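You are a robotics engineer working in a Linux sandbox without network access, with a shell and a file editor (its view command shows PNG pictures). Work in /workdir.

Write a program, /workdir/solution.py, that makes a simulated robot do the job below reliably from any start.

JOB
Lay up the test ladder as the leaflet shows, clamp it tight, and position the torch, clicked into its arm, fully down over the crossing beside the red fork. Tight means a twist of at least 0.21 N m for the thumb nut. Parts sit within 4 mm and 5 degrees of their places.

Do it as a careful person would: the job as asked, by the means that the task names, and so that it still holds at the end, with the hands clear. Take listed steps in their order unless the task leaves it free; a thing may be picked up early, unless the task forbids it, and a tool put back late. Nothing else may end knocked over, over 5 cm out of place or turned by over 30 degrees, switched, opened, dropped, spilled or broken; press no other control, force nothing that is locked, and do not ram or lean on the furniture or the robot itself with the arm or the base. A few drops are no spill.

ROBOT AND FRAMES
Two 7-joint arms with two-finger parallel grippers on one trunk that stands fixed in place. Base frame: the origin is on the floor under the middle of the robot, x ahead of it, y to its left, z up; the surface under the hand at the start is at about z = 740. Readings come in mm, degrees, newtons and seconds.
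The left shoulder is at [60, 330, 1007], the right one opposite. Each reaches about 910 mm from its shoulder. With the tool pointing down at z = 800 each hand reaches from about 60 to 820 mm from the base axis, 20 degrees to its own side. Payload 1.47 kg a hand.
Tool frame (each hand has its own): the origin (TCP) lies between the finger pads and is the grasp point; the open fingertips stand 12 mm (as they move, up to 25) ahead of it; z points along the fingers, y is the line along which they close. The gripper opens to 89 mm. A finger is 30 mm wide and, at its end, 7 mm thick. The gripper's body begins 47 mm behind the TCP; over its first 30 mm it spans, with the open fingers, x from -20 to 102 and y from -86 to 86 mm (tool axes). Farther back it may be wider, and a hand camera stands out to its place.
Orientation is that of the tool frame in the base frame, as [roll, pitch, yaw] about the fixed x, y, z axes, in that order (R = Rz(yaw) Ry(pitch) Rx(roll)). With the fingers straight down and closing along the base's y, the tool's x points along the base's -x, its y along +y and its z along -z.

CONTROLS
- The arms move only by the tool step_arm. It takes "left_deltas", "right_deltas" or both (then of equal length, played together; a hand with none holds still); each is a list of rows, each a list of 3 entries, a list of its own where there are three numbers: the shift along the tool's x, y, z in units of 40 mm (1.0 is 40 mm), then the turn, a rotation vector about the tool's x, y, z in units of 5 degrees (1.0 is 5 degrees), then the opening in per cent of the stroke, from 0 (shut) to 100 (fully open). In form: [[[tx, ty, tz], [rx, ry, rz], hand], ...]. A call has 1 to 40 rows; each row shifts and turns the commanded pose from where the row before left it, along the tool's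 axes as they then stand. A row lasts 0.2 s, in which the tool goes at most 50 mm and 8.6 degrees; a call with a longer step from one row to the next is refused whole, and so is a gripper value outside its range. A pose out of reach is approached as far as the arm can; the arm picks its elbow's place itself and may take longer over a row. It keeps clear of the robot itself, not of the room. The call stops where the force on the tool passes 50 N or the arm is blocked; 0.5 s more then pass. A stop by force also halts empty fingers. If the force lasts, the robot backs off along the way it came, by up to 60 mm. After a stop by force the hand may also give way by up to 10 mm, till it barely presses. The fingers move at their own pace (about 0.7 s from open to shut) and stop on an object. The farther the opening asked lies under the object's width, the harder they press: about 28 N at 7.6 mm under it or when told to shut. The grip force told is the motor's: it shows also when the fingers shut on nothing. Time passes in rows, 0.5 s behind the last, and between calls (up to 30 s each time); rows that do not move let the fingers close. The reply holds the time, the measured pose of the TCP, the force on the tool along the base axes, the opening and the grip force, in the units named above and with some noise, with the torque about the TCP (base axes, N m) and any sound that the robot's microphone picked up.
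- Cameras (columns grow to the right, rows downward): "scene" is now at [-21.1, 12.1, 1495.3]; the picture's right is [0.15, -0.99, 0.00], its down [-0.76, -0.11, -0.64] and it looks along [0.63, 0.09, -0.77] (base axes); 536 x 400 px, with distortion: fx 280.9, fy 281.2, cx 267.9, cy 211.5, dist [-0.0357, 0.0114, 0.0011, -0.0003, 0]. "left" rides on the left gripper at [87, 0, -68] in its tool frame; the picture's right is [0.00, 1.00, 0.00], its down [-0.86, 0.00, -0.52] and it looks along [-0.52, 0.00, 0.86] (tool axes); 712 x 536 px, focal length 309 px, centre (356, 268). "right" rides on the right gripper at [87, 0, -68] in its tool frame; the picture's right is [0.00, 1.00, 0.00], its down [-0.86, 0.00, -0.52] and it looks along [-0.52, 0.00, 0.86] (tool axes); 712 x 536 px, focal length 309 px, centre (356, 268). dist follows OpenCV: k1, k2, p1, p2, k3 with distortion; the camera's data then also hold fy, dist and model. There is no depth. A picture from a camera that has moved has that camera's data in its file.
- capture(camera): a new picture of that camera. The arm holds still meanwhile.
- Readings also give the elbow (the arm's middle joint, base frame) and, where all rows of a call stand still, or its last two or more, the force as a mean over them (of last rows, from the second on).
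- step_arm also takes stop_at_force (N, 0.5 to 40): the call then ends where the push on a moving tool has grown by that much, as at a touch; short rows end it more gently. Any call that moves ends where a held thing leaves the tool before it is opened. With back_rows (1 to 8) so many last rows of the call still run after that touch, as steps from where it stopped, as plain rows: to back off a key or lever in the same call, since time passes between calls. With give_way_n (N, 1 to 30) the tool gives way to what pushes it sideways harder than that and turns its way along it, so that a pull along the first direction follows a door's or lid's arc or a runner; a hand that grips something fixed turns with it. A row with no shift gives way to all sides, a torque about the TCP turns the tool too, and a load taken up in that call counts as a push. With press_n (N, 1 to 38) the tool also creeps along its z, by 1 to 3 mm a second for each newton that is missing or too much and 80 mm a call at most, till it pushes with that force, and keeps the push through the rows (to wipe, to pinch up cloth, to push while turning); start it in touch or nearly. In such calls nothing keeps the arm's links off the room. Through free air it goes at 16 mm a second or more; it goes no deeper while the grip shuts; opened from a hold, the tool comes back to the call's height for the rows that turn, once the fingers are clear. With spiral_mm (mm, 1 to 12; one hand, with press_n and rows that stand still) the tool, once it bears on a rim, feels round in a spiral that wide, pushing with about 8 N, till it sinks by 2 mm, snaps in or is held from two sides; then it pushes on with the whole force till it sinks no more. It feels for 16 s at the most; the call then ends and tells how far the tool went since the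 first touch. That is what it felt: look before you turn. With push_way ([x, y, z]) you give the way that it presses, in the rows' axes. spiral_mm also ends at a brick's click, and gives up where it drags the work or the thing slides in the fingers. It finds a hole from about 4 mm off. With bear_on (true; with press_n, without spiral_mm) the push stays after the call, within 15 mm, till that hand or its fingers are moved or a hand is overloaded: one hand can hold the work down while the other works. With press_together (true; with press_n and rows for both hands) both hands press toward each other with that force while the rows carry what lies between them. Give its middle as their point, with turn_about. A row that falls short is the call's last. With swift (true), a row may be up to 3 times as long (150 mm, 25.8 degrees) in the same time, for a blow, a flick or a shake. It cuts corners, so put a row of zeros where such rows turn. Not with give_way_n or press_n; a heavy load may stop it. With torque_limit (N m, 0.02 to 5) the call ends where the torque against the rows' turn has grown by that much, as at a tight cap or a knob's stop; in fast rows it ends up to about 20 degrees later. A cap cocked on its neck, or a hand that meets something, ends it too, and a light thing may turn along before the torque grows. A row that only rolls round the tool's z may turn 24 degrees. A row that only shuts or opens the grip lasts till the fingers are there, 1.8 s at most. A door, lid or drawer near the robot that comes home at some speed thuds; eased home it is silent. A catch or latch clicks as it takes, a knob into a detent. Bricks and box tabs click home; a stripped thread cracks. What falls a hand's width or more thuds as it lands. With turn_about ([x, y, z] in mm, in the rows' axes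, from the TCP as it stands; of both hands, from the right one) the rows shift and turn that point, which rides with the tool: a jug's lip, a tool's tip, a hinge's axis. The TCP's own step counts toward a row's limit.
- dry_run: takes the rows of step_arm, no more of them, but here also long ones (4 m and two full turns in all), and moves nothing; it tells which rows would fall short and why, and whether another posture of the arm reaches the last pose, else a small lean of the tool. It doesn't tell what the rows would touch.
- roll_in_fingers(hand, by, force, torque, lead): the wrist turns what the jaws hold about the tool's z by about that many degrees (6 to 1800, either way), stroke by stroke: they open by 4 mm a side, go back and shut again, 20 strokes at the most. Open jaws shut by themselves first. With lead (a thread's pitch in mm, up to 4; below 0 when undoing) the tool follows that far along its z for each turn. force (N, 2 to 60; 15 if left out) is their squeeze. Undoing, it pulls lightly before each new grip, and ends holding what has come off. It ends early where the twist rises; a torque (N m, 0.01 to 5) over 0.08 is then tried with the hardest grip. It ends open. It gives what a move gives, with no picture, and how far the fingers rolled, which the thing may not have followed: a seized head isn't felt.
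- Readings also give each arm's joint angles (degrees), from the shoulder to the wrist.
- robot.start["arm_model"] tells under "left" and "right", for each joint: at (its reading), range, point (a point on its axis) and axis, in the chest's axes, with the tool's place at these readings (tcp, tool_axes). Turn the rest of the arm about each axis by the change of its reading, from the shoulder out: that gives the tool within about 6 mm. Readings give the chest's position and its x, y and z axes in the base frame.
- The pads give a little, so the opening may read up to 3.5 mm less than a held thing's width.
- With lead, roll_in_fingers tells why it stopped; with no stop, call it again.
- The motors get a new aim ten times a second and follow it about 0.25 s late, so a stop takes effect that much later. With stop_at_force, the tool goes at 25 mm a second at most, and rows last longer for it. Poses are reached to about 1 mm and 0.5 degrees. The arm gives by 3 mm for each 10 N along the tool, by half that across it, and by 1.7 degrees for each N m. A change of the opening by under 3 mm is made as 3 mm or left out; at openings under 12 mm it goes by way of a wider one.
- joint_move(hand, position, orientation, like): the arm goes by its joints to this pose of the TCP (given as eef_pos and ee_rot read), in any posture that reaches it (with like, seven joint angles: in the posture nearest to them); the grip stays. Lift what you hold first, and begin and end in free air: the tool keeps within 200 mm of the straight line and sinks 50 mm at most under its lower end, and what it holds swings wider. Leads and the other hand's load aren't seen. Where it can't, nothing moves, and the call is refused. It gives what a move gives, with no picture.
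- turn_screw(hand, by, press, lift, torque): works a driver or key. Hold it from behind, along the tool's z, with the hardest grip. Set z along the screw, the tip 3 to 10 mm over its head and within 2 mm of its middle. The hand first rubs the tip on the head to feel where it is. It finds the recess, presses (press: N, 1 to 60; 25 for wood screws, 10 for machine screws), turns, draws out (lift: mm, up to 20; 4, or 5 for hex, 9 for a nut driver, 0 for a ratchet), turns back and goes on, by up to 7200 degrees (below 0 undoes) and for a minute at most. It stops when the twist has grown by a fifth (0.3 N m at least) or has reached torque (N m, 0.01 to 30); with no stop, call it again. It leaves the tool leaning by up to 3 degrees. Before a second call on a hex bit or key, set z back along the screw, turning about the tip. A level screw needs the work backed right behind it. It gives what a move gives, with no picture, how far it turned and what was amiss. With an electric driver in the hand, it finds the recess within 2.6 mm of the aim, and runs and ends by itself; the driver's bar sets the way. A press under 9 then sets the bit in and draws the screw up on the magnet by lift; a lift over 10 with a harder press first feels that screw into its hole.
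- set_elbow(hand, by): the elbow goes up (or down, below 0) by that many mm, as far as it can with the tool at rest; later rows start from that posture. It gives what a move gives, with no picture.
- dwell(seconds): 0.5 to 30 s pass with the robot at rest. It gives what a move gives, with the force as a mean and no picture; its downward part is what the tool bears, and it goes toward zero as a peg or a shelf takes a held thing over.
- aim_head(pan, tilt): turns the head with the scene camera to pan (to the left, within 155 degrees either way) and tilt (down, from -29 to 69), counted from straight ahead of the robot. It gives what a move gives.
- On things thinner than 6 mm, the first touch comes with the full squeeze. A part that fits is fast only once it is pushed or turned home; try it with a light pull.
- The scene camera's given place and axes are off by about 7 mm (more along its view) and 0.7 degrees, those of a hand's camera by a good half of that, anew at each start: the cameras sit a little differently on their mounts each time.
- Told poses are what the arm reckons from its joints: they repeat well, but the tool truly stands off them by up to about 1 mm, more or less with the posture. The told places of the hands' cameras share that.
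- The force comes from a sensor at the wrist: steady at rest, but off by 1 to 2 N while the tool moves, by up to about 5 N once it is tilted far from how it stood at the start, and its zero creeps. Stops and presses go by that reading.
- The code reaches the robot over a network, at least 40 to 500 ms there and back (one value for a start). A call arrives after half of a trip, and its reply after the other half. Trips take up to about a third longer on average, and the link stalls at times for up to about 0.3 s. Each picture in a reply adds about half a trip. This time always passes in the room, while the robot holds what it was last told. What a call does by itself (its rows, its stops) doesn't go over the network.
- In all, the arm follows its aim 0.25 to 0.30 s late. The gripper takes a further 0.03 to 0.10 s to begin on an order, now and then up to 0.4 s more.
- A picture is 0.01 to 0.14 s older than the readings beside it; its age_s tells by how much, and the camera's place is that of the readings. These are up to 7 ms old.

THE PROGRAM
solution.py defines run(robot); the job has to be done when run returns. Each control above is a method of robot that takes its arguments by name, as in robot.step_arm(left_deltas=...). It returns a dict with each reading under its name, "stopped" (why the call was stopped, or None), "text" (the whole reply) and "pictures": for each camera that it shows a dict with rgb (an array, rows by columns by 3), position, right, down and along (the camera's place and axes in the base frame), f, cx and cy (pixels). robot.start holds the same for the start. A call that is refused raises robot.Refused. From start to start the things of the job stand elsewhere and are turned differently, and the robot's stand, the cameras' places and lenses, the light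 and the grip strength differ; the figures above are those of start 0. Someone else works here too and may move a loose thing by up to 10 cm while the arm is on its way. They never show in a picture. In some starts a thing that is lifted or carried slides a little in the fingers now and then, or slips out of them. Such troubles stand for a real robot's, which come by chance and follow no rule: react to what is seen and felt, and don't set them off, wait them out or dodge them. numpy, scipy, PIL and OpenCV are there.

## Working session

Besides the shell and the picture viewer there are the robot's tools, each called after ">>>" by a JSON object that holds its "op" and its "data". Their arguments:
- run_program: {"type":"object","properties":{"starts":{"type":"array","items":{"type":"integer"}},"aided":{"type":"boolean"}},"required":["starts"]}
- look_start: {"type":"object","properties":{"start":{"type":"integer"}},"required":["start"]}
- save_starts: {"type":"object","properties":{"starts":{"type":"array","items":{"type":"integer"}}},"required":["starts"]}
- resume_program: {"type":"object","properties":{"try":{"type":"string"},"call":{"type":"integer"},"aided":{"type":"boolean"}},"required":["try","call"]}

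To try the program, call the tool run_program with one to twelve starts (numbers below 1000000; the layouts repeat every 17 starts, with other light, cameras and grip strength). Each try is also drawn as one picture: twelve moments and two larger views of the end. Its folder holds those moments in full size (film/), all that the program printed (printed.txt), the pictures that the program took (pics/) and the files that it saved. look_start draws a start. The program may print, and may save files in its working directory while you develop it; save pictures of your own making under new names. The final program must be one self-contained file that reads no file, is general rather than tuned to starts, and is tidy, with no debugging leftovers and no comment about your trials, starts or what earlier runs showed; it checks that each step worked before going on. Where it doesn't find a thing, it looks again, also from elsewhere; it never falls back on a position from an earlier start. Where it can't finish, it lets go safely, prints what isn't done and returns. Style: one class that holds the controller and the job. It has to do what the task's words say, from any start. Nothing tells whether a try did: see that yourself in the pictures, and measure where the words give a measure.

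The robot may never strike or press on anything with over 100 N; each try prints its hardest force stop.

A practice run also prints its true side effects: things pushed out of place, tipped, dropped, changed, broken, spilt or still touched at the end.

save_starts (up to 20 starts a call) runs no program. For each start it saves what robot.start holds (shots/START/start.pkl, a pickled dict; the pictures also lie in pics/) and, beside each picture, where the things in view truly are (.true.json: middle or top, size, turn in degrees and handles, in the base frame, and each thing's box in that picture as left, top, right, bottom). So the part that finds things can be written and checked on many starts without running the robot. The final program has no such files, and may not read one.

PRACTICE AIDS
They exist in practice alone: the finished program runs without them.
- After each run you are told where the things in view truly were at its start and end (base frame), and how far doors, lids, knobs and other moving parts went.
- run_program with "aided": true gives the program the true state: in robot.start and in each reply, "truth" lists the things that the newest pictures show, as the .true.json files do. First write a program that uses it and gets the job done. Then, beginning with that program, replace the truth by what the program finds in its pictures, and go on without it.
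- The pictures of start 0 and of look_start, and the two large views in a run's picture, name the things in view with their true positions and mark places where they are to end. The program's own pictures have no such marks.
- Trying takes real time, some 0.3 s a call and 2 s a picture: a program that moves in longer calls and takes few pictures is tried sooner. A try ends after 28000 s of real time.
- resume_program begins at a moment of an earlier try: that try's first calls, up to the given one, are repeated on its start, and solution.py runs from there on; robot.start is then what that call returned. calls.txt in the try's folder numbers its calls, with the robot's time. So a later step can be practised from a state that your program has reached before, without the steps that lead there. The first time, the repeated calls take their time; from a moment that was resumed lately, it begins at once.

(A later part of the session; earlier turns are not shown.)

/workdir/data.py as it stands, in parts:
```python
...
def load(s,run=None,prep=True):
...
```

>>> {"op": "run_program", "data": {"starts": [212,213,214,215,216,217,218,219,220,221,222,223]}}

```text
start 212: the program ran to its end; ended at 1310 s after 576 calls; force stops 0; side effects: none; picture: runs/044_start212/film.png
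truly, at the start (base frame, mm): locating pin middle [600.0, 17.0, 763.0], turned 33.0 degrees; locating pin middle [649.0, -233.0, 763.0], turned 124.0 degrees; locating pin middle [669.0, -22.0, 763.0], turned -120.0 degrees; locating pin middle [635.0, 75.0, 765.0], turned -90.0 degrees; long curved bar middle [523.0, 465.0, 754.0], turned -178.0 degrees; short curved bar middle [490.0, 358.0, 759.0], turned 0.0 degrees; ladder rung middle [341.0, -394.0, 756.0], turned 1.0 degrees; ladder rung middle [372.0, -373.0, 756.0], turned 1.0 degrees; ladder rung middle [412.0, -382.0, 756.0], turned 8.0 degrees; ladder rung middle [453.0, -390.0, 756.0], turned 0.0 degrees; ladder rung middle [494.0, -377.0, 756.0], turned -1.0 degrees; ladder rung middle [533.0, -383.0, 756.0], turned 1.0 degrees; ladder rung middle [664.0, -390.0, 744.0], turned 23.0 degrees; clamp strap middle [490.0, 297.0, 757.0], turned 0.0 degrees; thumb nut middle [498.0, 19.0, 768.0], turned 71.0 degrees; thumb nut middle [709.0, -178.0, 748.0], turned -82.0 degrees
truly, at the end (base frame, mm): locating pin middle [436.0, 131.0, 767.0], turned 77.0 degrees; locating pin middle [436.0, -71.0, 767.0], turned 123.0 degrees; locating pin middle [494.0, -85.0, 767.0], turned -100.0 degrees; locating pin middle [495.0, 145.0, 767.0], turned -167.0 degrees; long curved bar middle [509.0, 29.0, 767.0], turned -90.0 degrees; short curved bar middle [422.0, 30.0, 767.0], turned -90.0 degrees; ladder rung middle [477.0, 29.0, 778.0], turned 90.0 degrees; ladder rung middle [469.0, 117.0, 778.0], turned 101.0 degrees; ladder rung middle [459.0, -100.0, 778.0], turned 73.0 degrees; ladder rung middle [470.0, -57.0, 778.0], turned 79.0 degrees; ladder rung middle [459.0, 159.0, 778.0], turned 106.0 degrees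; ladder rung middle [475.0, 74.0, 778.0], turned 96.0 degrees; ladder rung middle [476.0, -14.0, 778.0], turned 85.0 degrees; clamp strap middle [463.0, 31.0, 787.0], turned -90.0 degrees; thumb nut middle [448.0, 193.0, 800.0], turned 80.0 degrees; thumb nut middle [448.0, -133.0, 800.0], turned -106.0 degrees
The job is done.

start 213: the program ran to its end; ended at 1250 s after 554 calls; force stops 0; side effects: none; picture: runs/044_start213/film.png
truly, at the start (base frame, mm): locating pin middle [652.0, 584.0, 763.0], turned -77.0 degrees; locating pin middle [555.0, 687.0, 763.0], turned -100.0 degrees; locating pin middle [547.0, 529.0, 763.0], turned 4.0 degrees; locating pin middle [591.0, 284.0, 763.0], turned -126.0 degrees; long curved bar middle [446.0, 1023.0, 747.0], turned 155.0 degrees; short curved bar middle [407.0, 874.0, 757.0], turned -2.0 degrees; ladder rung middle [262.0, 130.0, 753.0], turned -9.0 degrees; ladder rung middle [319.0, 216.0, 752.0], turned -8.0 degrees; ladder rung middle [363.0, 138.0, 756.0], turned 2.0 degrees; ladder rung middle [406.0, 115.0, 756.0], turned 0.0 degrees; ladder rung middle [434.0, 110.0, 756.0], turned -1.0 degrees; ladder rung middle [477.0, 109.0, 756.0], turned 2.0 degrees; ladder rung middle [632.0, 176.0, 744.0], turned 30.0 degrees; clamp strap middle [440.0, 797.0, 757.0], turned 0.0 degrees; thumb nut middle [452.0, 377.0, 768.0], turned 45.0 degrees; thumb nut middle [469.0, 586.0, 768.0], turned 98.0 degrees
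truly, at the end (base frame, mm): locating pin middle [386.0, 429.0, 767.0], turned -3.0 degrees; locating pin middle [444.0, 645.0, 767.0], turned -75.0 degrees; locating pin middle [386.0, 631.0, 767.0], turned 97.0 degrees; locating pin middle [444.0, 415.0, 767.0], turned -55.0 degrees; long curved bar middle [458.0, 531.0, 767.0], turned -90.0 degrees; short curved bar middle [371.0, 529.0, 767.0], turned -90.0 degrees; ladder rung middle [409.0, 401.0, 778.0], turned 74.0 degrees; ladder rung middle [409.0, 659.0, 778.0], turned 107.0 degrees; ladder rung middle [419.0, 617.0, 778.0], turned 101.0 degrees; ladder rung middle [427.0, 530.0, 778.0], turned 90.0 degrees; ladder rung middle [426.0, 487.0, 778.0], turned 85.0 degrees; ladder rung middle [419.0, 444.0, 778.0], turned 79.0 degrees; ladder rung middle [427.0, 574.0, 778.0], turned 96.0 degrees; clamp strap middle [412.0, 531.0, 787.0], turned -90.0 degrees; thumb nut middle [398.0, 693.0, 800.0], turned 59.0 degrees; thumb nut middle [398.0, 367.0, 800.0], turned 8.0 degrees
The job is done.

start 214: the program ran to its end; ended at 1255 s after 592 calls; force stops 0; side effects: none; picture: runs/044_start214/film.png
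truly, at the start (base frame, mm): locating pin middle [599.0, 156.0, 763.0], turned 153.0 degrees; locating pin middle [343.0, 105.0, 763.0], turned -24.0 degrees; locating pin middle [698.0, 285.0, 763.0], turned -173.0 degrees; locating pin middle [746.0, -76.0, 763.0], turned 25.0 degrees; long curved bar middle [490.0, 515.0, 759.0], turned 0.0 degrees; short curved bar middle [490.0, 458.0, 759.0], turned 0.0 degrees; ladder rung middle [327.0, -256.0, 756.0], turned -2.0 degrees; ladder rung middle [372.0, -258.0, 756.0], turned -7.0 degrees; ladder rung middle [408.0, -284.0, 756.0], turned 0.0 degrees; ladder rung middle [444.0, -292.0, 756.0], turned -5.0 degrees; ladder rung middle [489.0, -281.0, 756.0], turned 6.0 degrees; ladder rung middle [619.0, -257.0, 744.0], turned -2.0 degrees; ladder rung middle [538.0, -287.0, 756.0], turned -11.0 degrees; clamp strap middle [490.0, 397.0, 757.0], turned 0.0 degrees; thumb nut middle [474.0, 50.0, 768.0], turned -155.0 degrees; thumb nut middle [464.0, 216.0, 768.0], turned 151.0 degrees
truly, at the end (base frame, mm): locating pin middle [494.0, 246.0, 767.0], turned -114.0 degrees; locating pin middle [436.0, 231.0, 767.0], turned -29.0 degrees; locating pin middle [494.0, 14.0, 767.0], turned -124.0 degrees; locating pin middle [436.0, 29.0, 767.0], turned -12.0 degrees; long curved bar middle [509.0, 129.0, 767.0], turned -90.0 degrees; short curved bar middle [422.0, 129.0, 767.0], turned -90.0 degrees; ladder rung middle [469.0, 217.0, 778.0], turned 101.0 degrees; ladder rung middle [459.0, 259.0, 778.0], turned 106.0 degrees; ladder rung middle [476.0, 87.0, 778.0], turned 84.0 degrees; ladder rung middle [469.0, 44.0, 778.0], turned 79.0 degrees; ladder rung middle [478.0, 131.0, 778.0], turned 90.0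 degrees; ladder rung middle [475.0, 174.0, 778.0], turned 96.0 degrees; ladder rung middle [459.0, 1.0, 778.0], turned 74.0 degrees; clamp strap middle [463.0, 130.0, 787.0], turned -90.0 degrees; thumb nut middle [448.0, -33.0, 800.0], turned -105.0 degrees; thumb nut middle [448.0, 293.0, 800.0], turned 161.0 degrees
The job is done.

start 215: the program ran to its end; ended at 2198 s after 965 calls; force stops 0; side effects: none; picture: runs/044_start215/film.png
truly, at the start (base frame, mm): locating pin middle [524.0, 373.0, 747.0], turned -5.0 degrees; locating pin middle [695.0, 140.0, 763.0], turned -23.0 degrees; locating pin middle [777.0, 203.0, 763.0], turned 107.0 degrees; long curved bar middle [651.0, 596.0, 747.0], turned -174.0 degrees; short curved bar middle [590.0, 458.0, 759.0], turned 0.0 degrees; ladder rung middle [420.0, -281.0, 756.0], turned 2.0 degrees; ladder rung middle [459.0, -286.0, 756.0], turned -2.0 degrees; ladder rung middle [497.0, -258.0, 756.0], turned 6.0 degrees; ladder rung middle [549.0, -258.0, 756.0], turned -6.0 degrees; ladder rung middle [593.0, -282.0, 756.0], turned 1.0 degrees; ladder rung middle [702.0, -291.0, 744.0], turned -10.0 degrees; ladder rung middle [656.0, -298.0, 756.0], turned 0.0 degrees; clamp strap middle [590.0, 398.0, 757.0], turned 0.0 degrees; thumb nut middle [567.0, 61.0, 768.0], turned 166.0 degrees; thumb nut middle [712.0, -86.0, 753.0], turned 74.0 degrees; tacking torch middle [735.0, -20.0, 837.0], turned -90.0 degrees
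truly, at the end (base frame, mm): locating pin middle [594.0, 15.0, 767.0], turned -63.0 degrees; locating pin middle [536.0, 231.0, 767.0], turned -28.0 degrees; locating pin middle [536.0, 29.0, 767.0], turned 124.0 degrees; locating pin middle [594.0, 246.0, 767.0], turned -107.0 degrees; long curved bar middle [608.0, 131.0, 767.0], turned -90.0 degrees; short curved bar middle [521.0, 130.0, 767.0], turned -90.0 degrees; ladder rung middle [569.0, 44.0, 778.0], turned 79.0 degrees; ladder rung middle [578.0, 131.0, 778.0], turned -90.0 degrees; ladder rung middle [570.0, 217.0, 778.0], turned -79.0 degrees; ladder rung middle [558.0, 259.0, 778.0], turned -74.0 degrees; ladder rung middle [575.0, 173.0, 778.0], turned 96.0 degrees; ladder rung middle [560.0, 0.0, 778.0], turned 74.0 degrees; ladder rung middle [576.0, 87.0, 778.0], turned 84.0 degrees; clamp strap middle [563.0, 129.0, 787.0], turned -90.0 degrees; thumb nut middle [548.0, 293.0, 800.0], turned 172.0 degrees; thumb nut middle [548.0, -33.0, 800.0], turned -70.0 degrees
truly, parts that move: jig mast turns from 0 (shut) to 110 (open) degrees: 0 at the start, 0 to 0 on the way, 0 at the end; jig arm slides from 0 (shut) to 100 (open) mm: 0 at the start, 0 to 0 on the way, 0 at the end; jig carriage slides from 0 (shut) to 40 (open) mm: -0 at the start, -0 to -0 on the way, -0 at the end
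Setback: the left hand was stopped: stopped in row 4 (left hand): the held thing left the tool; the commanded pose is now the measured one
Setback: the right hand was stopped: stopped in row 8 (right hand): the held thing left the tool; the commanded pose is now the measured one
Setback: the right hand was stopped: stopped in row 6 (right hand): the held thing left the tool; the commanded pose is now the measured one
Setback: a nut cannot be moved
Setback: a nut cannot be moved
Setback: a nut cannot be moved
Setback: a nut cannot be moved
Setback: a nut cannot be moved
Setback: a nut cannot be moved
Setback: a nut cannot be moved
Setback: a nut cannot be moved
Setback: a nut cannot be moved
Setback: a nut cannot be moved
Setback: a nut cannot be moved
The job is done.

start 216: the program ran to its end; ended at 1325 s after 575 calls; force stops 0; side effects: none; picture: runs/044_start216/film.png
truly, at the start (base frame, mm): locating pin middle [654.0, 48.0, 763.0], turned 145.0 degrees; locating pin middle [715.0, 193.0, 763.0], turned -136.0 degrees; locating pin middle [714.0, 38.0, 763.0], turned 81.0 degrees; locating pin middle [653.0, 181.0, 763.0], turned 94.0 degrees; long curved bar middle [623.0, 473.0, 754.0], turned 175.0 degrees; short curved bar middle [540.0, 358.0, 759.0], turned 0.0 degrees; ladder rung middle [381.0, -369.0, 756.0], turned 5.0 degrees; ladder rung middle [425.0, -378.0, 756.0], turned -4.0 degrees; ladder rung middle [458.0, -378.0, 756.0], turned 0.0 degrees; ladder rung middle [497.0, -379.0, 756.0], turned -1.0 degrees; ladder rung middle [537.0, -394.0, 756.0], turned -4.0 degrees; ladder rung middle [567.0, -394.0, 756.0], turned 1.0 degrees; ladder rung middle [657.0, -387.0, 744.0], turned 161.0 degrees; clamp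 strap middle [540.0, 296.0, 757.0], turned 0.0 degrees; thumb nut middle [559.0, 44.0, 768.0], turned 94.0 degrees; thumb nut middle [378.0, -7.0, 748.0], turned -33.0 degrees
truly, at the end (base frame, mm): locating pin middle [486.0, 131.0, 767.0], turned 139.0 degrees; locating pin middle [485.0, -71.0, 767.0], turned 177.0 degrees; long curved bar middle [559.0, 31.0, 767.0], turned -90.0 degrees; short curved bar middle [471.0, 29.0, 767.0], turned -90.0 degrees; ladder rung middle [526.0, 74.0, 778.0], turned 95.0 degrees; ladder rung middle [509.0, -99.0, 778.0], turned 73.0 degrees; ladder rung middle [520.0, 118.0, 778.0], turned 101.0 degrees; ladder rung middle [509.0, 160.0, 778.0], turned 106.0 degrees; ladder rung middle [520.0, -56.0, 778.0], turned 79.0 degrees; ladder rung middle [529.0, 29.0, 778.0], turned 90.0 degrees; ladder rung middle [527.0, -13.0, 778.0], turned -96.0 degrees; clamp strap middle [513.0, 30.0, 787.0], turned -90.0 degrees; thumb nut middle [498.0, 193.0, 800.0], turned 108.0 degrees; thumb nut middle [498.0, -133.0, 800.0], turned -77.0 degrees; tacking torch middle [563.0, -65.0, 862.0], turned -124.0 degrees; jig carriage middle [584.0, -233.0, 857.0], slid to 40.0 (shut 0.0, open 40.0)
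truly, parts that move: jig carriage slides from 0 (shut) to 40 (open) mm: 40 at the start, 40 to 40 on the way, 40 at the end
The job is done.

start 217: the program ran to its end; ended at 1505 s after 684 calls; force stops 0; side effects: none; picture: runs/044_start217/film.png
truly, at the start (base frame, mm): locating pin middle [632.0, 346.0, 763.0], turned 85.0 degrees; locating pin middle [640.0, -27.0, 763.0], turned 133.0 degrees; locating pin middle [656.0, -115.0, 763.0], turned 113.0 degrees; locating pin middle [285.0, 180.0, 763.0], turned -80.0 degrees; long curved bar middle [440.0, 515.0, 759.0], turned 0.0 degrees; short curved bar middle [441.0, 616.0, 747.0], turned 165.0 degrees; ladder rung middle [269.0, -209.0, 753.0], turned -8.0 degrees; ladder rung middle [325.0, -301.0, 756.0], turned -3.0 degrees; ladder rung middle [369.0, -287.0, 756.0], turned 2.0 degrees; ladder rung middle [396.0, -278.0, 756.0], turned 0.0 degrees; ladder rung middle [420.0, -252.0, 756.0], turned 1.0 degrees; ladder rung middle [556.0, -302.0, 744.0], turned 3.0 degrees; ladder rung middle [599.0, -235.0, 744.0], turned -4.0 degrees; clamp strap middle [440.0, 396.0, 757.0], turned 0.0 degrees; thumb nut middle [572.0, -95.0, 748.0], turned -106.0 degrees; thumb nut middle [673.0, -70.0, 748.0], turned 15.0 degrees
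truly, at the end (base frame, mm): locating pin middle [386.0, 231.0, 767.0], turned -175.0 degrees; locating pin middle [385.0, 28.0, 767.0], turned 123.0 degrees; locating pin middle [444.0, 14.0, 767.0], turned -5.0 degrees; locating pin middle [445.0, 245.0, 767.0], turned -88.0 degrees; long curved bar middle [458.0, 129.0, 767.0], turned -90.0 degrees; short curved bar middle [371.0, 130.0, 767.0], turned -90.0 degrees; ladder rung middle [408.0, 259.0, 778.0], turned 106.0 degrees; ladder rung middle [419.0, 43.0, 778.0], turned 79.0 degrees; ladder rung middle [426.0, 86.0, 778.0], turned 84.0 degrees; ladder rung middle [428.0, 131.0, 778.0], turned 90.0 degrees; ladder rung middle [420.0, 216.0, 778.0], turned 101.0 degrees; ladder rung middle [409.0, 1.0, 778.0], turned 73.0 degrees; ladder rung middle [427.0, 174.0, 778.0], turned 95.0 degrees; clamp strap middle [413.0, 129.0, 787.0], turned -90.0 degrees; thumb nut middle [398.0, -33.0, 800.0], turned -110.0 degrees; thumb nut middle [398.0, 293.0, 800.0], turned -46.0 degrees
The job is done.

start 218: the program ran to its end; ended at 1314 s after 569 calls; force stops 0; side effects: none; picture: runs/044_start218/film.png
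truly, at the start (base frame, mm): locating pin middle [655.0, 246.0, 758.0], turned 22.0 degrees; locating pin middle [381.0, 321.0, 763.0], turned 70.0 degrees; locating pin middle [739.0, 274.0, 763.0], turned -167.0 degrees; locating pin middle [750.0, 53.0, 763.0], turned 138.0 degrees; long curved bar middle [617.0, 618.0, 756.0], turned 178.0 degrees; short curved bar middle [490.0, 555.0, 759.0], turned -180.0 degrees; ladder rung middle [372.0, -183.0, 756.0], turned -13.0 degrees; ladder rung middle [428.0, -108.0, 753.0], turned 0.0 degrees; ladder rung middle [459.0, -93.0, 752.0], turned -1.0 degrees; ladder rung middle [499.0, -177.0, 756.0], turned -5.0 degrees; ladder rung middle [535.0, -173.0, 756.0], turned 0.0 degrees; ladder rung middle [572.0, -178.0, 756.0], turned 0.0 degrees; ladder rung middle [741.0, -89.0, 744.0], turned -3.0 degrees; clamp strap middle [540.0, 497.0, 757.0], turned 0.0 degrees; thumb nut middle [577.0, 190.0, 768.0], turned -157.0 degrees; thumb nut middle [619.0, 478.0, 748.0], turned -76.0 degrees
truly, at the end (base frame, mm): locating pin middle [544.0, 345.0, 767.0], turned 74.0 degrees; locating pin middle [486.0, 331.0, 767.0], turned 65.0 degrees; locating pin middle [486.0, 128.0, 767.0], turned 98.0 degrees; locating pin middle [545.0, 115.0, 767.0], turned 135.0 degrees; long curved bar middle [559.0, 230.0, 767.0], turned -90.0 degrees; short curved bar middle [472.0, 231.0, 767.0], turned -90.0 degrees; ladder rung middle [508.0, 101.0, 778.0], turned 73.0 degrees; ladder rung middle [520.0, 316.0, 778.0], turned 101.0 degrees; ladder rung middle [509.0, 358.0, 778.0], turned 106.0 degrees; ladder rung middle [527.0, 187.0, 778.0], turned 84.0 degrees; ladder rung middle [529.0, 231.0, 778.0], turned 90.0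 degrees; ladder rung middle [519.0, 143.0, 778.0], turned 79.0 degrees; ladder rung middle [526.0, 274.0, 778.0], turned -85.0 degrees; clamp strap middle [513.0, 229.0, 787.0], turned -90.0 degrees; thumb nut middle [498.0, 393.0, 800.0], turned -119.0 degrees; thumb nut middle [498.0, 67.0, 800.0], turned -94.0 degrees
The job is done.

start 219: the program ran to its end; ended at 1408 s after 650 calls; force stops 0; side effects: none; picture: runs/044_start219/film.png
truly, at the start (base frame, mm): locating pin middle [567.0, 297.0, 763.0], turned 76.0 degrees; locating pin middle [694.0, 16.0, 763.0], turned 46.0 degrees; locating pin middle [704.0, 286.0, 763.0], turned -176.0 degrees; locating pin middle [419.0, 112.0, 763.0], turned 107.0 degrees; long curved bar middle [590.0, 465.0, 759.0], turned 0.0 degrees; short curved bar middle [540.0, 546.0, 747.0], turned -171.0 degrees; ladder rung middle [425.0, -354.0, 756.0], turned 5.0 degrees; ladder rung middle [460.0, -352.0, 756.0], turned 1.0 degrees; ladder rung middle [510.0, -257.0, 753.0], turned -1.0 degrees; ladder rung middle [545.0, -334.0, 756.0], turned 4.0 degrees; ladder rung middle [590.0, -323.0, 756.0], turned 6.0 degrees; ladder rung middle [754.0, -253.0, 744.0], turned -19.0 degrees; ladder rung middle [661.0, -331.0, 756.0], turned -3.0 degrees; clamp strap middle [591.0, 369.0, 757.0], turned 0.0 degrees; thumb nut middle [640.0, 105.0, 768.0], turned -106.0 degrees; thumb nut middle [591.0, -44.0, 768.0], turned -96.0 degrees
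truly, at the end (base frame, mm): locating pin middle [595.0, 195.0, 767.0], turned 150.0 degrees; locating pin middle [536.0, -22.0, 767.0], turned 145.0 degrees; locating pin middle [536.0, 180.0, 767.0], turned 102.0 degrees; long curved bar middle [609.0, 80.0, 767.0], turned -90.0 degrees; short curved bar middle [521.0, 80.0, 767.0], turned -90.0 degrees; ladder rung middle [569.0, -8.0, 778.0], turned 79.0 degrees; ladder rung middle [577.0, 35.0, 778.0], turned -96.0 degrees; ladder rung middle [559.0, 209.0, 778.0], turned 106.0 degrees; ladder rung middle [578.0, 79.0, 778.0], turned 90.0 degrees; ladder rung middle [575.0, 124.0, 778.0], turned 96.0 degrees; ladder rung middle [570.0, 166.0, 778.0], turned -79.0 degrees; ladder rung middle [559.0, -50.0, 778.0], turned 73.0 degrees; clamp strap middle [564.0, 80.0, 787.0], turned -90.0 degrees; thumb nut middle [548.0, -83.0, 800.0], turned -130.0 degrees; thumb nut middle [548.0, 243.0, 800.0], turned -73.0 degrees; tacking torch middle [614.0, -16.0, 862.0], turned 42.0 degrees
The job is done.

start 220: the program ran to its end; ended at 1348 s after 614 calls; force stops 0; side effects: none; picture: runs/044_start220/film.png
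truly, at the start (base frame, mm): locating pin middle [648.0, 215.0, 763.0], turned -42.0 degrees; locating pin middle [668.0, 438.0, 763.0], turned 1.0 degrees; locating pin middle [655.0, 318.0, 763.0], turned 60.0 degrees; locating pin middle [298.0, 322.0, 763.0], turned 136.0 degrees; long curved bar middle [451.0, 788.0, 753.0], turned -160.0 degrees; short curved bar middle [440.0, 658.0, 759.0], turned 0.0 degrees; ladder rung middle [245.0, -105.0, 744.0], turned -180.0 degrees; ladder rung middle [322.0, -73.0, 756.0], turned -4.0 degrees; ladder rung middle [359.0, -4.0, 753.0], turned -1.0 degrees; ladder rung middle [408.0, -100.0, 756.0], turned -1.0 degrees; ladder rung middle [439.0, -12.0, 754.0], turned 3.0 degrees; ladder rung middle [472.0, -85.0, 756.0], turned -7.0 degrees; ladder rung middle [582.0, -7.0, 744.0], turned 2.0 degrees; clamp strap middle [440.0, 596.0, 757.0], turned 0.0 degrees; thumb nut middle [465.0, 317.0, 768.0], turned -114.0 degrees; thumb nut middle [458.0, -18.0, 754.0], turned 132.0 degrees
truly, at the end (base frame, mm): locating pin middle [386.0, 229.0, 767.0], turned -114.0 degrees; locating pin middle [386.0, 431.0, 767.0], turned 61.0 degrees; locating pin middle [444.0, 215.0, 767.0], turned 111.0 degrees; locating pin middle [444.0, 445.0, 767.0], turned 154.0 degrees; long curved bar middle [459.0, 331.0, 767.0], turned -90.0 degrees; short curved bar middle [371.0, 330.0, 767.0], turned -90.0 degrees; ladder rung middle [409.0, 202.0, 778.0], turned -107.0 degrees; ladder rung middle [426.0, 286.0, 778.0], turned 85.0 degrees; ladder rung middle [409.0, 459.0, 778.0], turned 107.0 degrees; ladder rung middle [419.0, 244.0, 778.0], turned 79.0 degrees; ladder rung middle [419.0, 417.0, 778.0], turned 101.0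 degrees; ladder rung middle [429.0, 330.0, 778.0], turned 89.0 degrees; ladder rung middle [425.0, 374.0, 778.0], turned 95.0 degrees; clamp strap middle [413.0, 329.0, 787.0], turned -90.0 degrees; thumb nut middle [398.0, 493.0, 800.0], turned -97.0 degrees; thumb nut middle [398.0, 167.0, 800.0], turned -139.0 degrees
Setback: the left hand was stopped: stopped in row 4 (left hand): the held thing left the tool; the commanded pose is now the measured one
The job is done.

start 221: the program ran to its end; ended at 1334 s after 618 calls; force stops 0; side effects: none; picture: runs/044_start221/film.png
truly, at the start (base frame, mm): locating pin middle [704.0, 116.0, 758.0], turned -125.0 degrees; locating pin middle [769.0, 289.0, 763.0], turned 152.0 degrees; locating pin middle [699.0, 292.0, 763.0], turned -24.0 degrees; locating pin middle [693.0, -60.0, 763.0], turned 153.0 degrees; long curved bar middle [602.0, 541.0, 747.0], turned 169.0 degrees; short curved bar middle [590.0, 408.0, 759.0], turned 0.0 degrees; ladder rung middle [420.0, -339.0, 756.0], turned 5.0 degrees; ladder rung middle [470.0, -343.0, 756.0], turned 9.0 degrees; ladder rung middle [515.0, -337.0, 756.0], turned -5.0 degrees; ladder rung middle [548.0, -318.0, 756.0], turned -1.0 degrees; ladder rung middle [586.0, -318.0, 756.0], turned -10.0 degrees; ladder rung middle [722.0, -252.0, 744.0], turned -15.0 degrees; ladder rung middle [784.0, -204.0, 744.0], turned -2.0 degrees; clamp strap middle [590.0, 346.0, 757.0], turned 0.0 degrees; thumb nut middle [598.0, 24.0, 768.0], turned 118.0 degrees; thumb nut middle [718.0, 67.0, 767.0], turned 43.0 degrees
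truly, at the end (base frame, mm): locating pin middle [536.0, -21.0, 767.0], turned 124.0 degrees; locating pin middle [536.0, 181.0, 767.0], turned 155.0 degrees; locating pin middle [594.0, 195.0, 767.0], turned -31.0 degrees; long curved bar middle [609.0, 81.0, 767.0], turned -90.0 degrees; short curved bar middle [521.0, 79.0, 767.0], turned -90.0 degrees; ladder rung middle [575.0, 37.0, 778.0], turned 85.0 degrees; ladder rung middle [558.0, -50.0, 778.0], turned 74.0 degrees; ladder rung middle [579.0, 79.0, 778.0], turned 90.0 degrees; ladder rung middle [558.0, 209.0, 778.0], turned 106.0 degrees; ladder rung middle [576.0, 123.0, 778.0], turned 95.0 degrees; ladder rung middle [569.0, 167.0, 778.0], turned -79.0 degrees; ladder rung middle [569.0, -7.0, 778.0], turned -101.0 degrees; clamp strap middle [562.0, 79.0, 787.0], turned -90.0 degrees; thumb nut middle [548.0, -83.0, 800.0], turned 105.0 degrees; thumb nut middle [548.0, 243.0, 800.0], turned 122.0 degrees; tacking torch middle [615.0, -15.0, 862.0], turned -86.0 degrees
Setback: a grip missed
The job is done.

start 222: the program ran to its end; ended at 1346 s after 561 calls; force stops 0; side effects: none; picture: runs/044_start222/film.png
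truly, at the start (base frame, mm): locating pin middle [594.0, 119.0, 763.0], turned 53.0 degrees; locating pin middle [246.0, -55.0, 763.0], turned 103.0 degrees; locating pin middle [225.0, -308.0, 763.0], turned -133.0 degrees; locating pin middle [575.0, -145.0, 763.0], turned 56.0 degrees; long curved bar middle [390.0, 165.0, 759.0], turned 0.0 degrees; short curved bar middle [390.0, 108.0, 759.0], turned 0.0 degrees; ladder rung middle [220.0, -561.0, 754.0], turned 2.0 degrees; ladder rung middle [264.0, -606.0, 756.0], turned -4.0 degrees; ladder rung middle [306.0, -618.0, 756.0], turned -6.0 degrees; ladder rung middle [352.0, -612.0, 756.0], turned -6.0 degrees; ladder rung middle [384.0, -628.0, 756.0], turned 0.0 degrees; ladder rung middle [422.0, -624.0, 756.0], turned -1.0 degrees; ladder rung middle [492.0, -627.0, 744.0], turned -8.0 degrees; clamp strap middle [390.0, 46.0, 757.0], turned 0.0 degrees; thumb nut middle [555.0, -551.0, 748.0], turned 120.0 degrees; thumb nut middle [554.0, -479.0, 748.0], turned 167.0 degrees
truly, at the end (base frame, mm): locating pin middle [395.0, -105.0, 767.0], turned 17.0 degrees; locating pin middle [335.0, -321.0, 767.0], turned -122.0 degrees; locating pin middle [394.0, -336.0, 767.0], turned -5.0 degrees; locating pin middle [335.0, -119.0, 767.0], turned 1.0 degrees; long curved bar middle [408.0, -221.0, 767.0], turned -90.0 degrees; short curved bar middle [321.0, -221.0, 767.0], turned -91.0 degrees; ladder rung middle [360.0, -350.0, 778.0], turned 73.0 degrees; ladder rung middle [376.0, -264.0, 778.0], turned 84.0 degrees; ladder rung middle [377.0, -221.0, 778.0], turned 90.0 degrees; ladder rung middle [369.0, -307.0, 778.0], turned 79.0 degrees; ladder rung middle [370.0, -134.0, 778.0], turned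 101.0 degrees; ladder rung middle [376.0, -177.0, 778.0], turned 95.0 degrees; ladder rung middle [359.0, -92.0, 778.0], turned 107.0 degrees; clamp strap middle [363.0, -221.0, 787.0], turned -90.0 degrees; thumb nut middle [348.0, -57.0, 800.0], turned 143.0 degrees; thumb nut middle [348.0, -383.0, 800.0], turned 176.0 degrees
truly, parts that move: jig mast turns from 0 (shut) to 110 (open) degrees: 0 at the start, 0 to 0 on the way, 0 at the end; jig carriage slides from 0 (shut) to 40 (open) mm: -0 at the start, -0 to -0 on the way, -0 at the end; jig arm slides from 0 (shut) to 100 (open) mm: 0 at the start, 0 to 0 on the way, 0 at the end
The job is done.

start 223: the program ran to its end; ended at 1352 s after 565 calls; force stops 0; side effects: none; picture: runs/044_start223/film.png
truly, at the start (base frame, mm): locating pin middle [653.0, 292.0, 763.0], turned 61.0 degrees; locating pin middle [655.0, 100.0, 758.0], turned -57.0 degrees; locating pin middle [714.0, 312.0, 763.0], turned 24.0 degrees; locating pin middle [739.0, 66.0, 763.0], turned -93.0 degrees; long curved bar middle [516.0, 580.0, 752.0], turned -10.0 degrees; short curved bar middle [540.0, 458.0, 759.0], turned 0.0 degrees; ladder rung middle [376.0, -275.0, 756.0], turned -3.0 degrees; ladder rung middle [416.0, -282.0, 756.0], turned 4.0 degrees; ladder rung middle [457.0, -298.0, 756.0], turned -2.0 degrees; ladder rung middle [497.0, -300.0, 756.0], turned -2.0 degrees; ladder rung middle [540.0, -284.0, 756.0], turned 3.0 degrees; ladder rung middle [578.0, -276.0, 756.0], turned 1.0 degrees; ladder rung middle [700.0, -170.0, 744.0], turned 12.0 degrees; clamp strap middle [540.0, 396.0, 757.0], turned 0.0 degrees; thumb nut middle [587.0, 380.0, 748.0], turned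 65.0 degrees; thumb nut middle [535.0, 264.0, 768.0], turned 70.0 degrees
truly, at the end (base frame, mm): locating pin middle [544.0, 245.0, 767.0], turned 62.0 degrees; locating pin middle [486.0, 29.0, 767.0], turned -146.0 degrees; locating pin middle [486.0, 231.0, 767.0], turned -4.0 degrees; locating pin middle [544.0, 15.0, 767.0], turned -77.0 degrees; long curved bar middle [558.0, 131.0, 767.0], turned -90.0 degrees; short curved bar middle [471.0, 130.0, 767.0], turned -90.0 degrees; ladder rung middle [511.0, 1.0, 778.0], turned 73.0 degrees; ladder rung middle [529.0, 130.0, 778.0], turned -90.0 degrees; ladder rung middle [521.0, 43.0, 778.0], turned 79.0 degrees; ladder rung middle [526.0, 86.0, 778.0], turned 84.0 degrees; ladder rung middle [520.0, 217.0, 778.0], turned 101.0 degrees; ladder rung middle [511.0, 259.0, 778.0], turned 106.0 degrees; ladder rung middle [525.0, 174.0, 778.0], turned -84.0 degrees; clamp strap middle [513.0, 129.0, 787.0], turned -90.0 degrees; thumb nut middle [498.0, 293.0, 800.0], turned 15.0 degrees; thumb nut middle [498.0, -33.0, 800.0], turned 42.0 degrees
Setback: the left hand was stopped: stopped in row 4 (left hand): the held thing left the tool; the commanded pose is now the measured one
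The job is done.
```

```bash
cd /workdir && cat endshots.py && python3 endshots.py /tmp/x.png 044_start212 044_start213 044_start214 044_start215 044_start217 044_start218 044_start220 044_start222 044_start223 && python3 -c "
from PIL import Image; print(Image.open('/tmp/x.png').size)"
```

```text
import sys,glob,json,numpy as np
from PIL import Image,ImageDraw
runs=sys.argv[2:]
W,H=356,268
im=Image.new('RGB',(W*4,H*((len(runs)+1)//2)))
for i,r in enumerate(runs):
    fs=sorted([f for f in glob.glob(f'runs/{r}/pics/*.png') if 'scene' not in f],key=lambda f:int(f.split('/')[-1].split('_')[0]))[-2:]
    for j,f in enumerate(fs):
        p=Image.open(f).convert('RGB').resize((W,H),Image.LANCZOS)
        ImageDraw.Draw(p).text((3,3),r+' '+f.split('/')[-1],fill=(255,255,0))
        im.paste(p,(W*(2*(i%2)+j),H*(i//2)))
im.save(sys.argv[1])
(1424, 1340)
```

View /workdir/runs/044_start215/film.png

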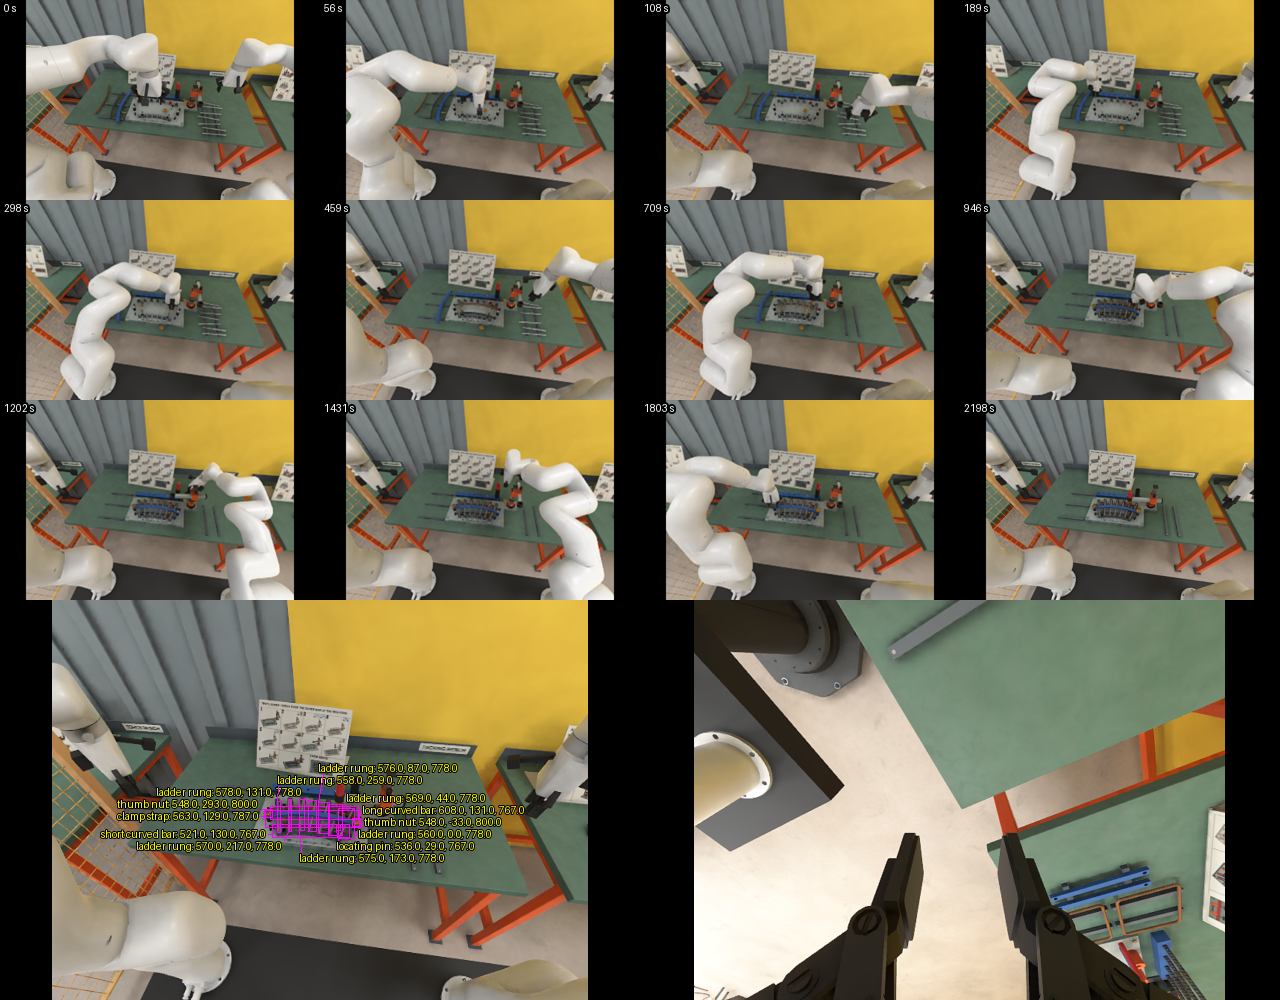

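View /tmp/x.png

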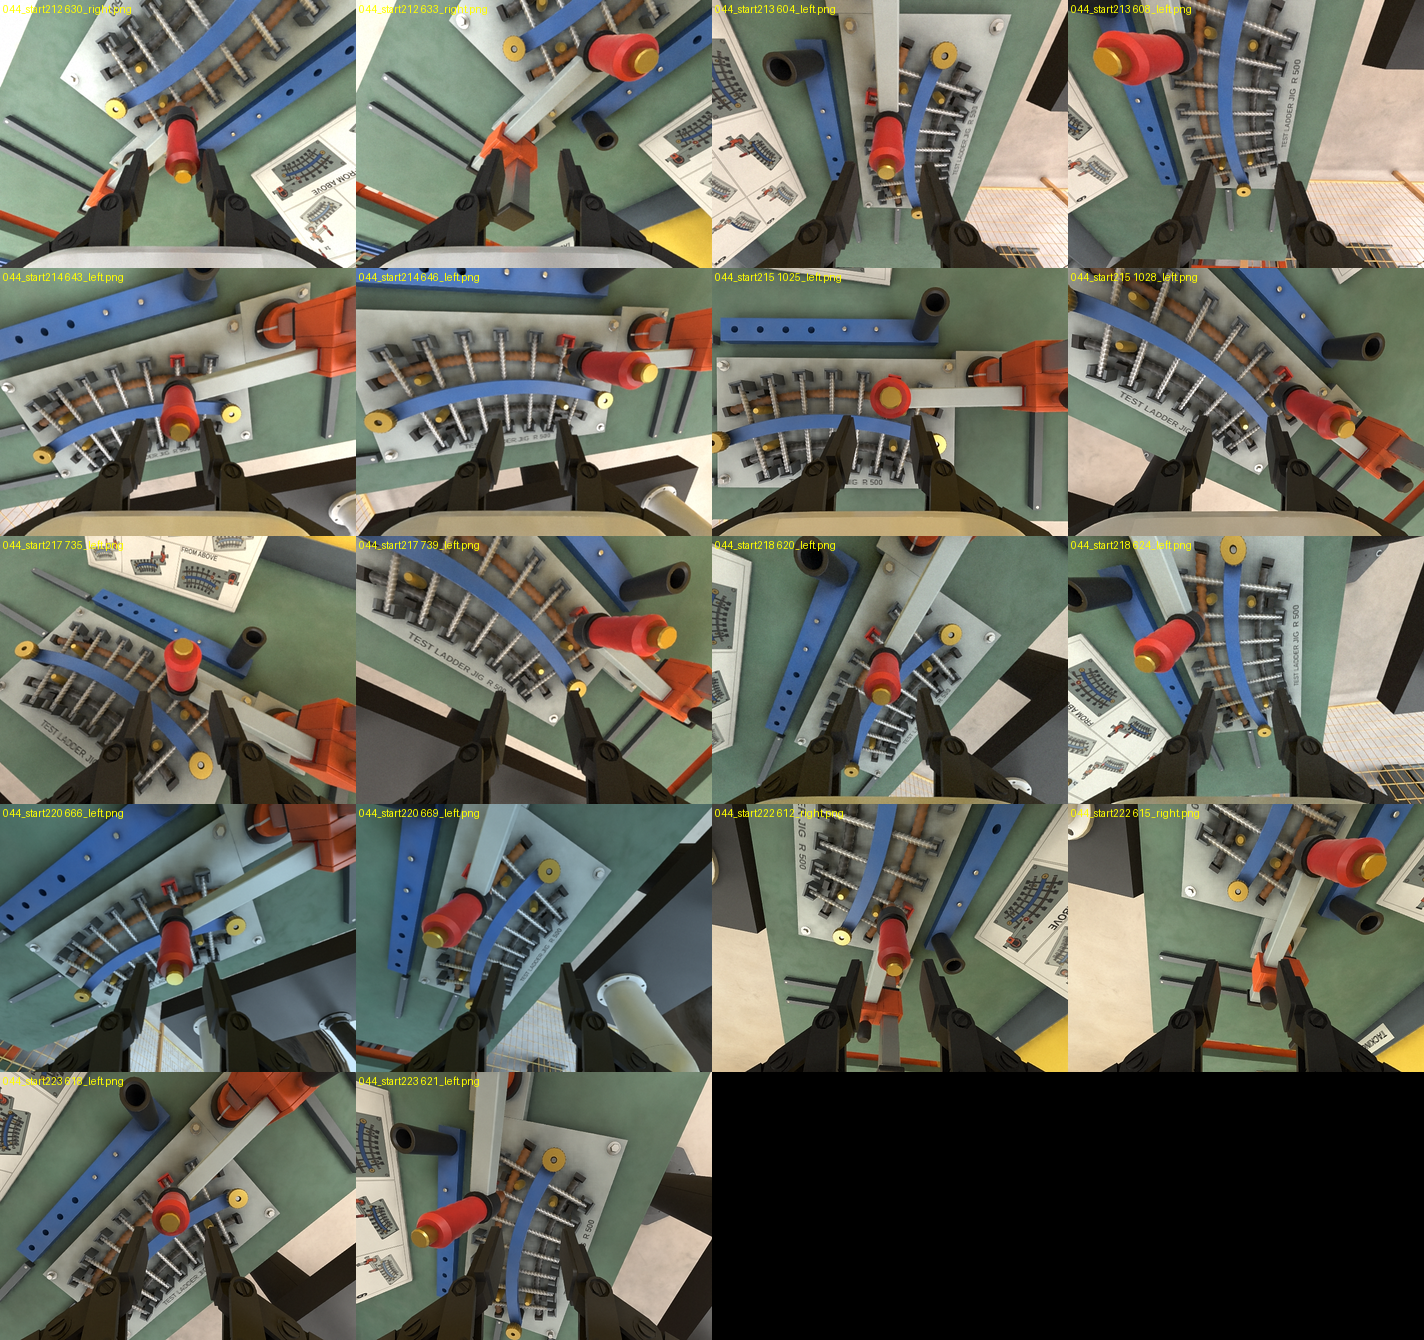

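```bash
cd /workdir && cat > torchcheck.py <<'E'
"""Independent check: triangulate the torch's brass cap and the nuts from the last two hand pictures."""
import sys,glob,json,numpy as np,cv2
from PIL import Image
from scipy.optimize import least_squares
from scipy.spatial.transform import Rotation as Ro
O={212:(494.4,30),213:(444,530),214:(494,130),215:(594,130.3),216:(544,30),217:(444.4,129.6),218:(544.4,230),219:(594.4,80),220:(444,330),221:(594,80),222:(394.4,-220.4),223:(544,130)}
import job
for s,o in O.items():
    fs=sorted([f for f in glob.glob(f'runs/044_start{s}/pics/*.png') if 'scene' not in f],key=lambda f:int(f.split('/')[-1].split('_')[0]))[-2:]
    cross=np.array([o[0]+19.6,o[1]-95.4]); A=np.zeros((3,3)); b=np.zeros(3); rays=[]
    for f in fs:
        d=json.load(open(f[:-3]+'json')); im=np.array(Image.open(f).convert('RGB')); hsv=cv2.cvtColor(im,cv2.COLOR_RGB2HSV)
        M=np.array([d['right'],d['down'],d['along']]); p=np.array(d['position'])
        q=M@(np.array([*cross,925.])-p); uv=q[:2]/q[2]*d['f']+(d['cx'],d['cy'])
        m=((hsv[...,0]>14)&(hsv[...,0]<42)&(hsv[...,1]>90)&(hsv[...,2]>60)).astype(np.uint8)
        m=cv2.morphologyEx(m,cv2.MORPH_OPEN,np.ones((5,5)))
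        n,l,st,c=cv2.connectedComponentsWithStats(m)
        k=min((k for k in range(1,n) if st[k,4]>120),key=lambda k:np.linalg.norm(c[k]-uv))
        r=M.T@np.array([*(c[k]-(d['cx'],d['cy']))/d['f'],1]); r/=np.linalg.norm(r)
        P=np.eye(3)-np.outer(r,r); A+=P; b+=P@p; rays.append(r)
    x=np.linalg.solve(A,b)
    print(s,'cap minus crossing',(x[:2]-cross).round(1),'z',x[2].round(1),'angle',np.degrees(np.arccos(rays[0]@rays[1])).round())
E
python3 torchcheck.py
```

```text
212 cap minus crossing [-3.8 -1.6] z 932.4 angle 49.0
213 cap minus crossing [ 0.4 -2.3] z 947.2 angle 52.0
214 cap minus crossing [0.5 3.1] z 928.9 angle 58.0
215 cap minus crossing [3.6 6.2] z 928.7 angle 50.0
216 cap minus crossing [-0.  -2.7] z 940.2 angle 55.0
217 cap minus crossing [ 1.3 -1.3] z 937.3 angle 55.0
218 cap minus crossing [ 1.4 -2.3] z 934.5 angle 50.0
219 cap minus crossing [-1.7 -3.3] z 935.7 angle 49.0
220 cap minus crossing [-0.9  1.1] z 935.4 angle 54.0
221 cap minus crossing [1.1 2. ] z 941.7 angle 56.0
222 cap minus crossing [2.6 0.7] z 937.2 angle 49.0
223 cap minus crossing [4.2 0. ] z 936.6 angle 53.0
```

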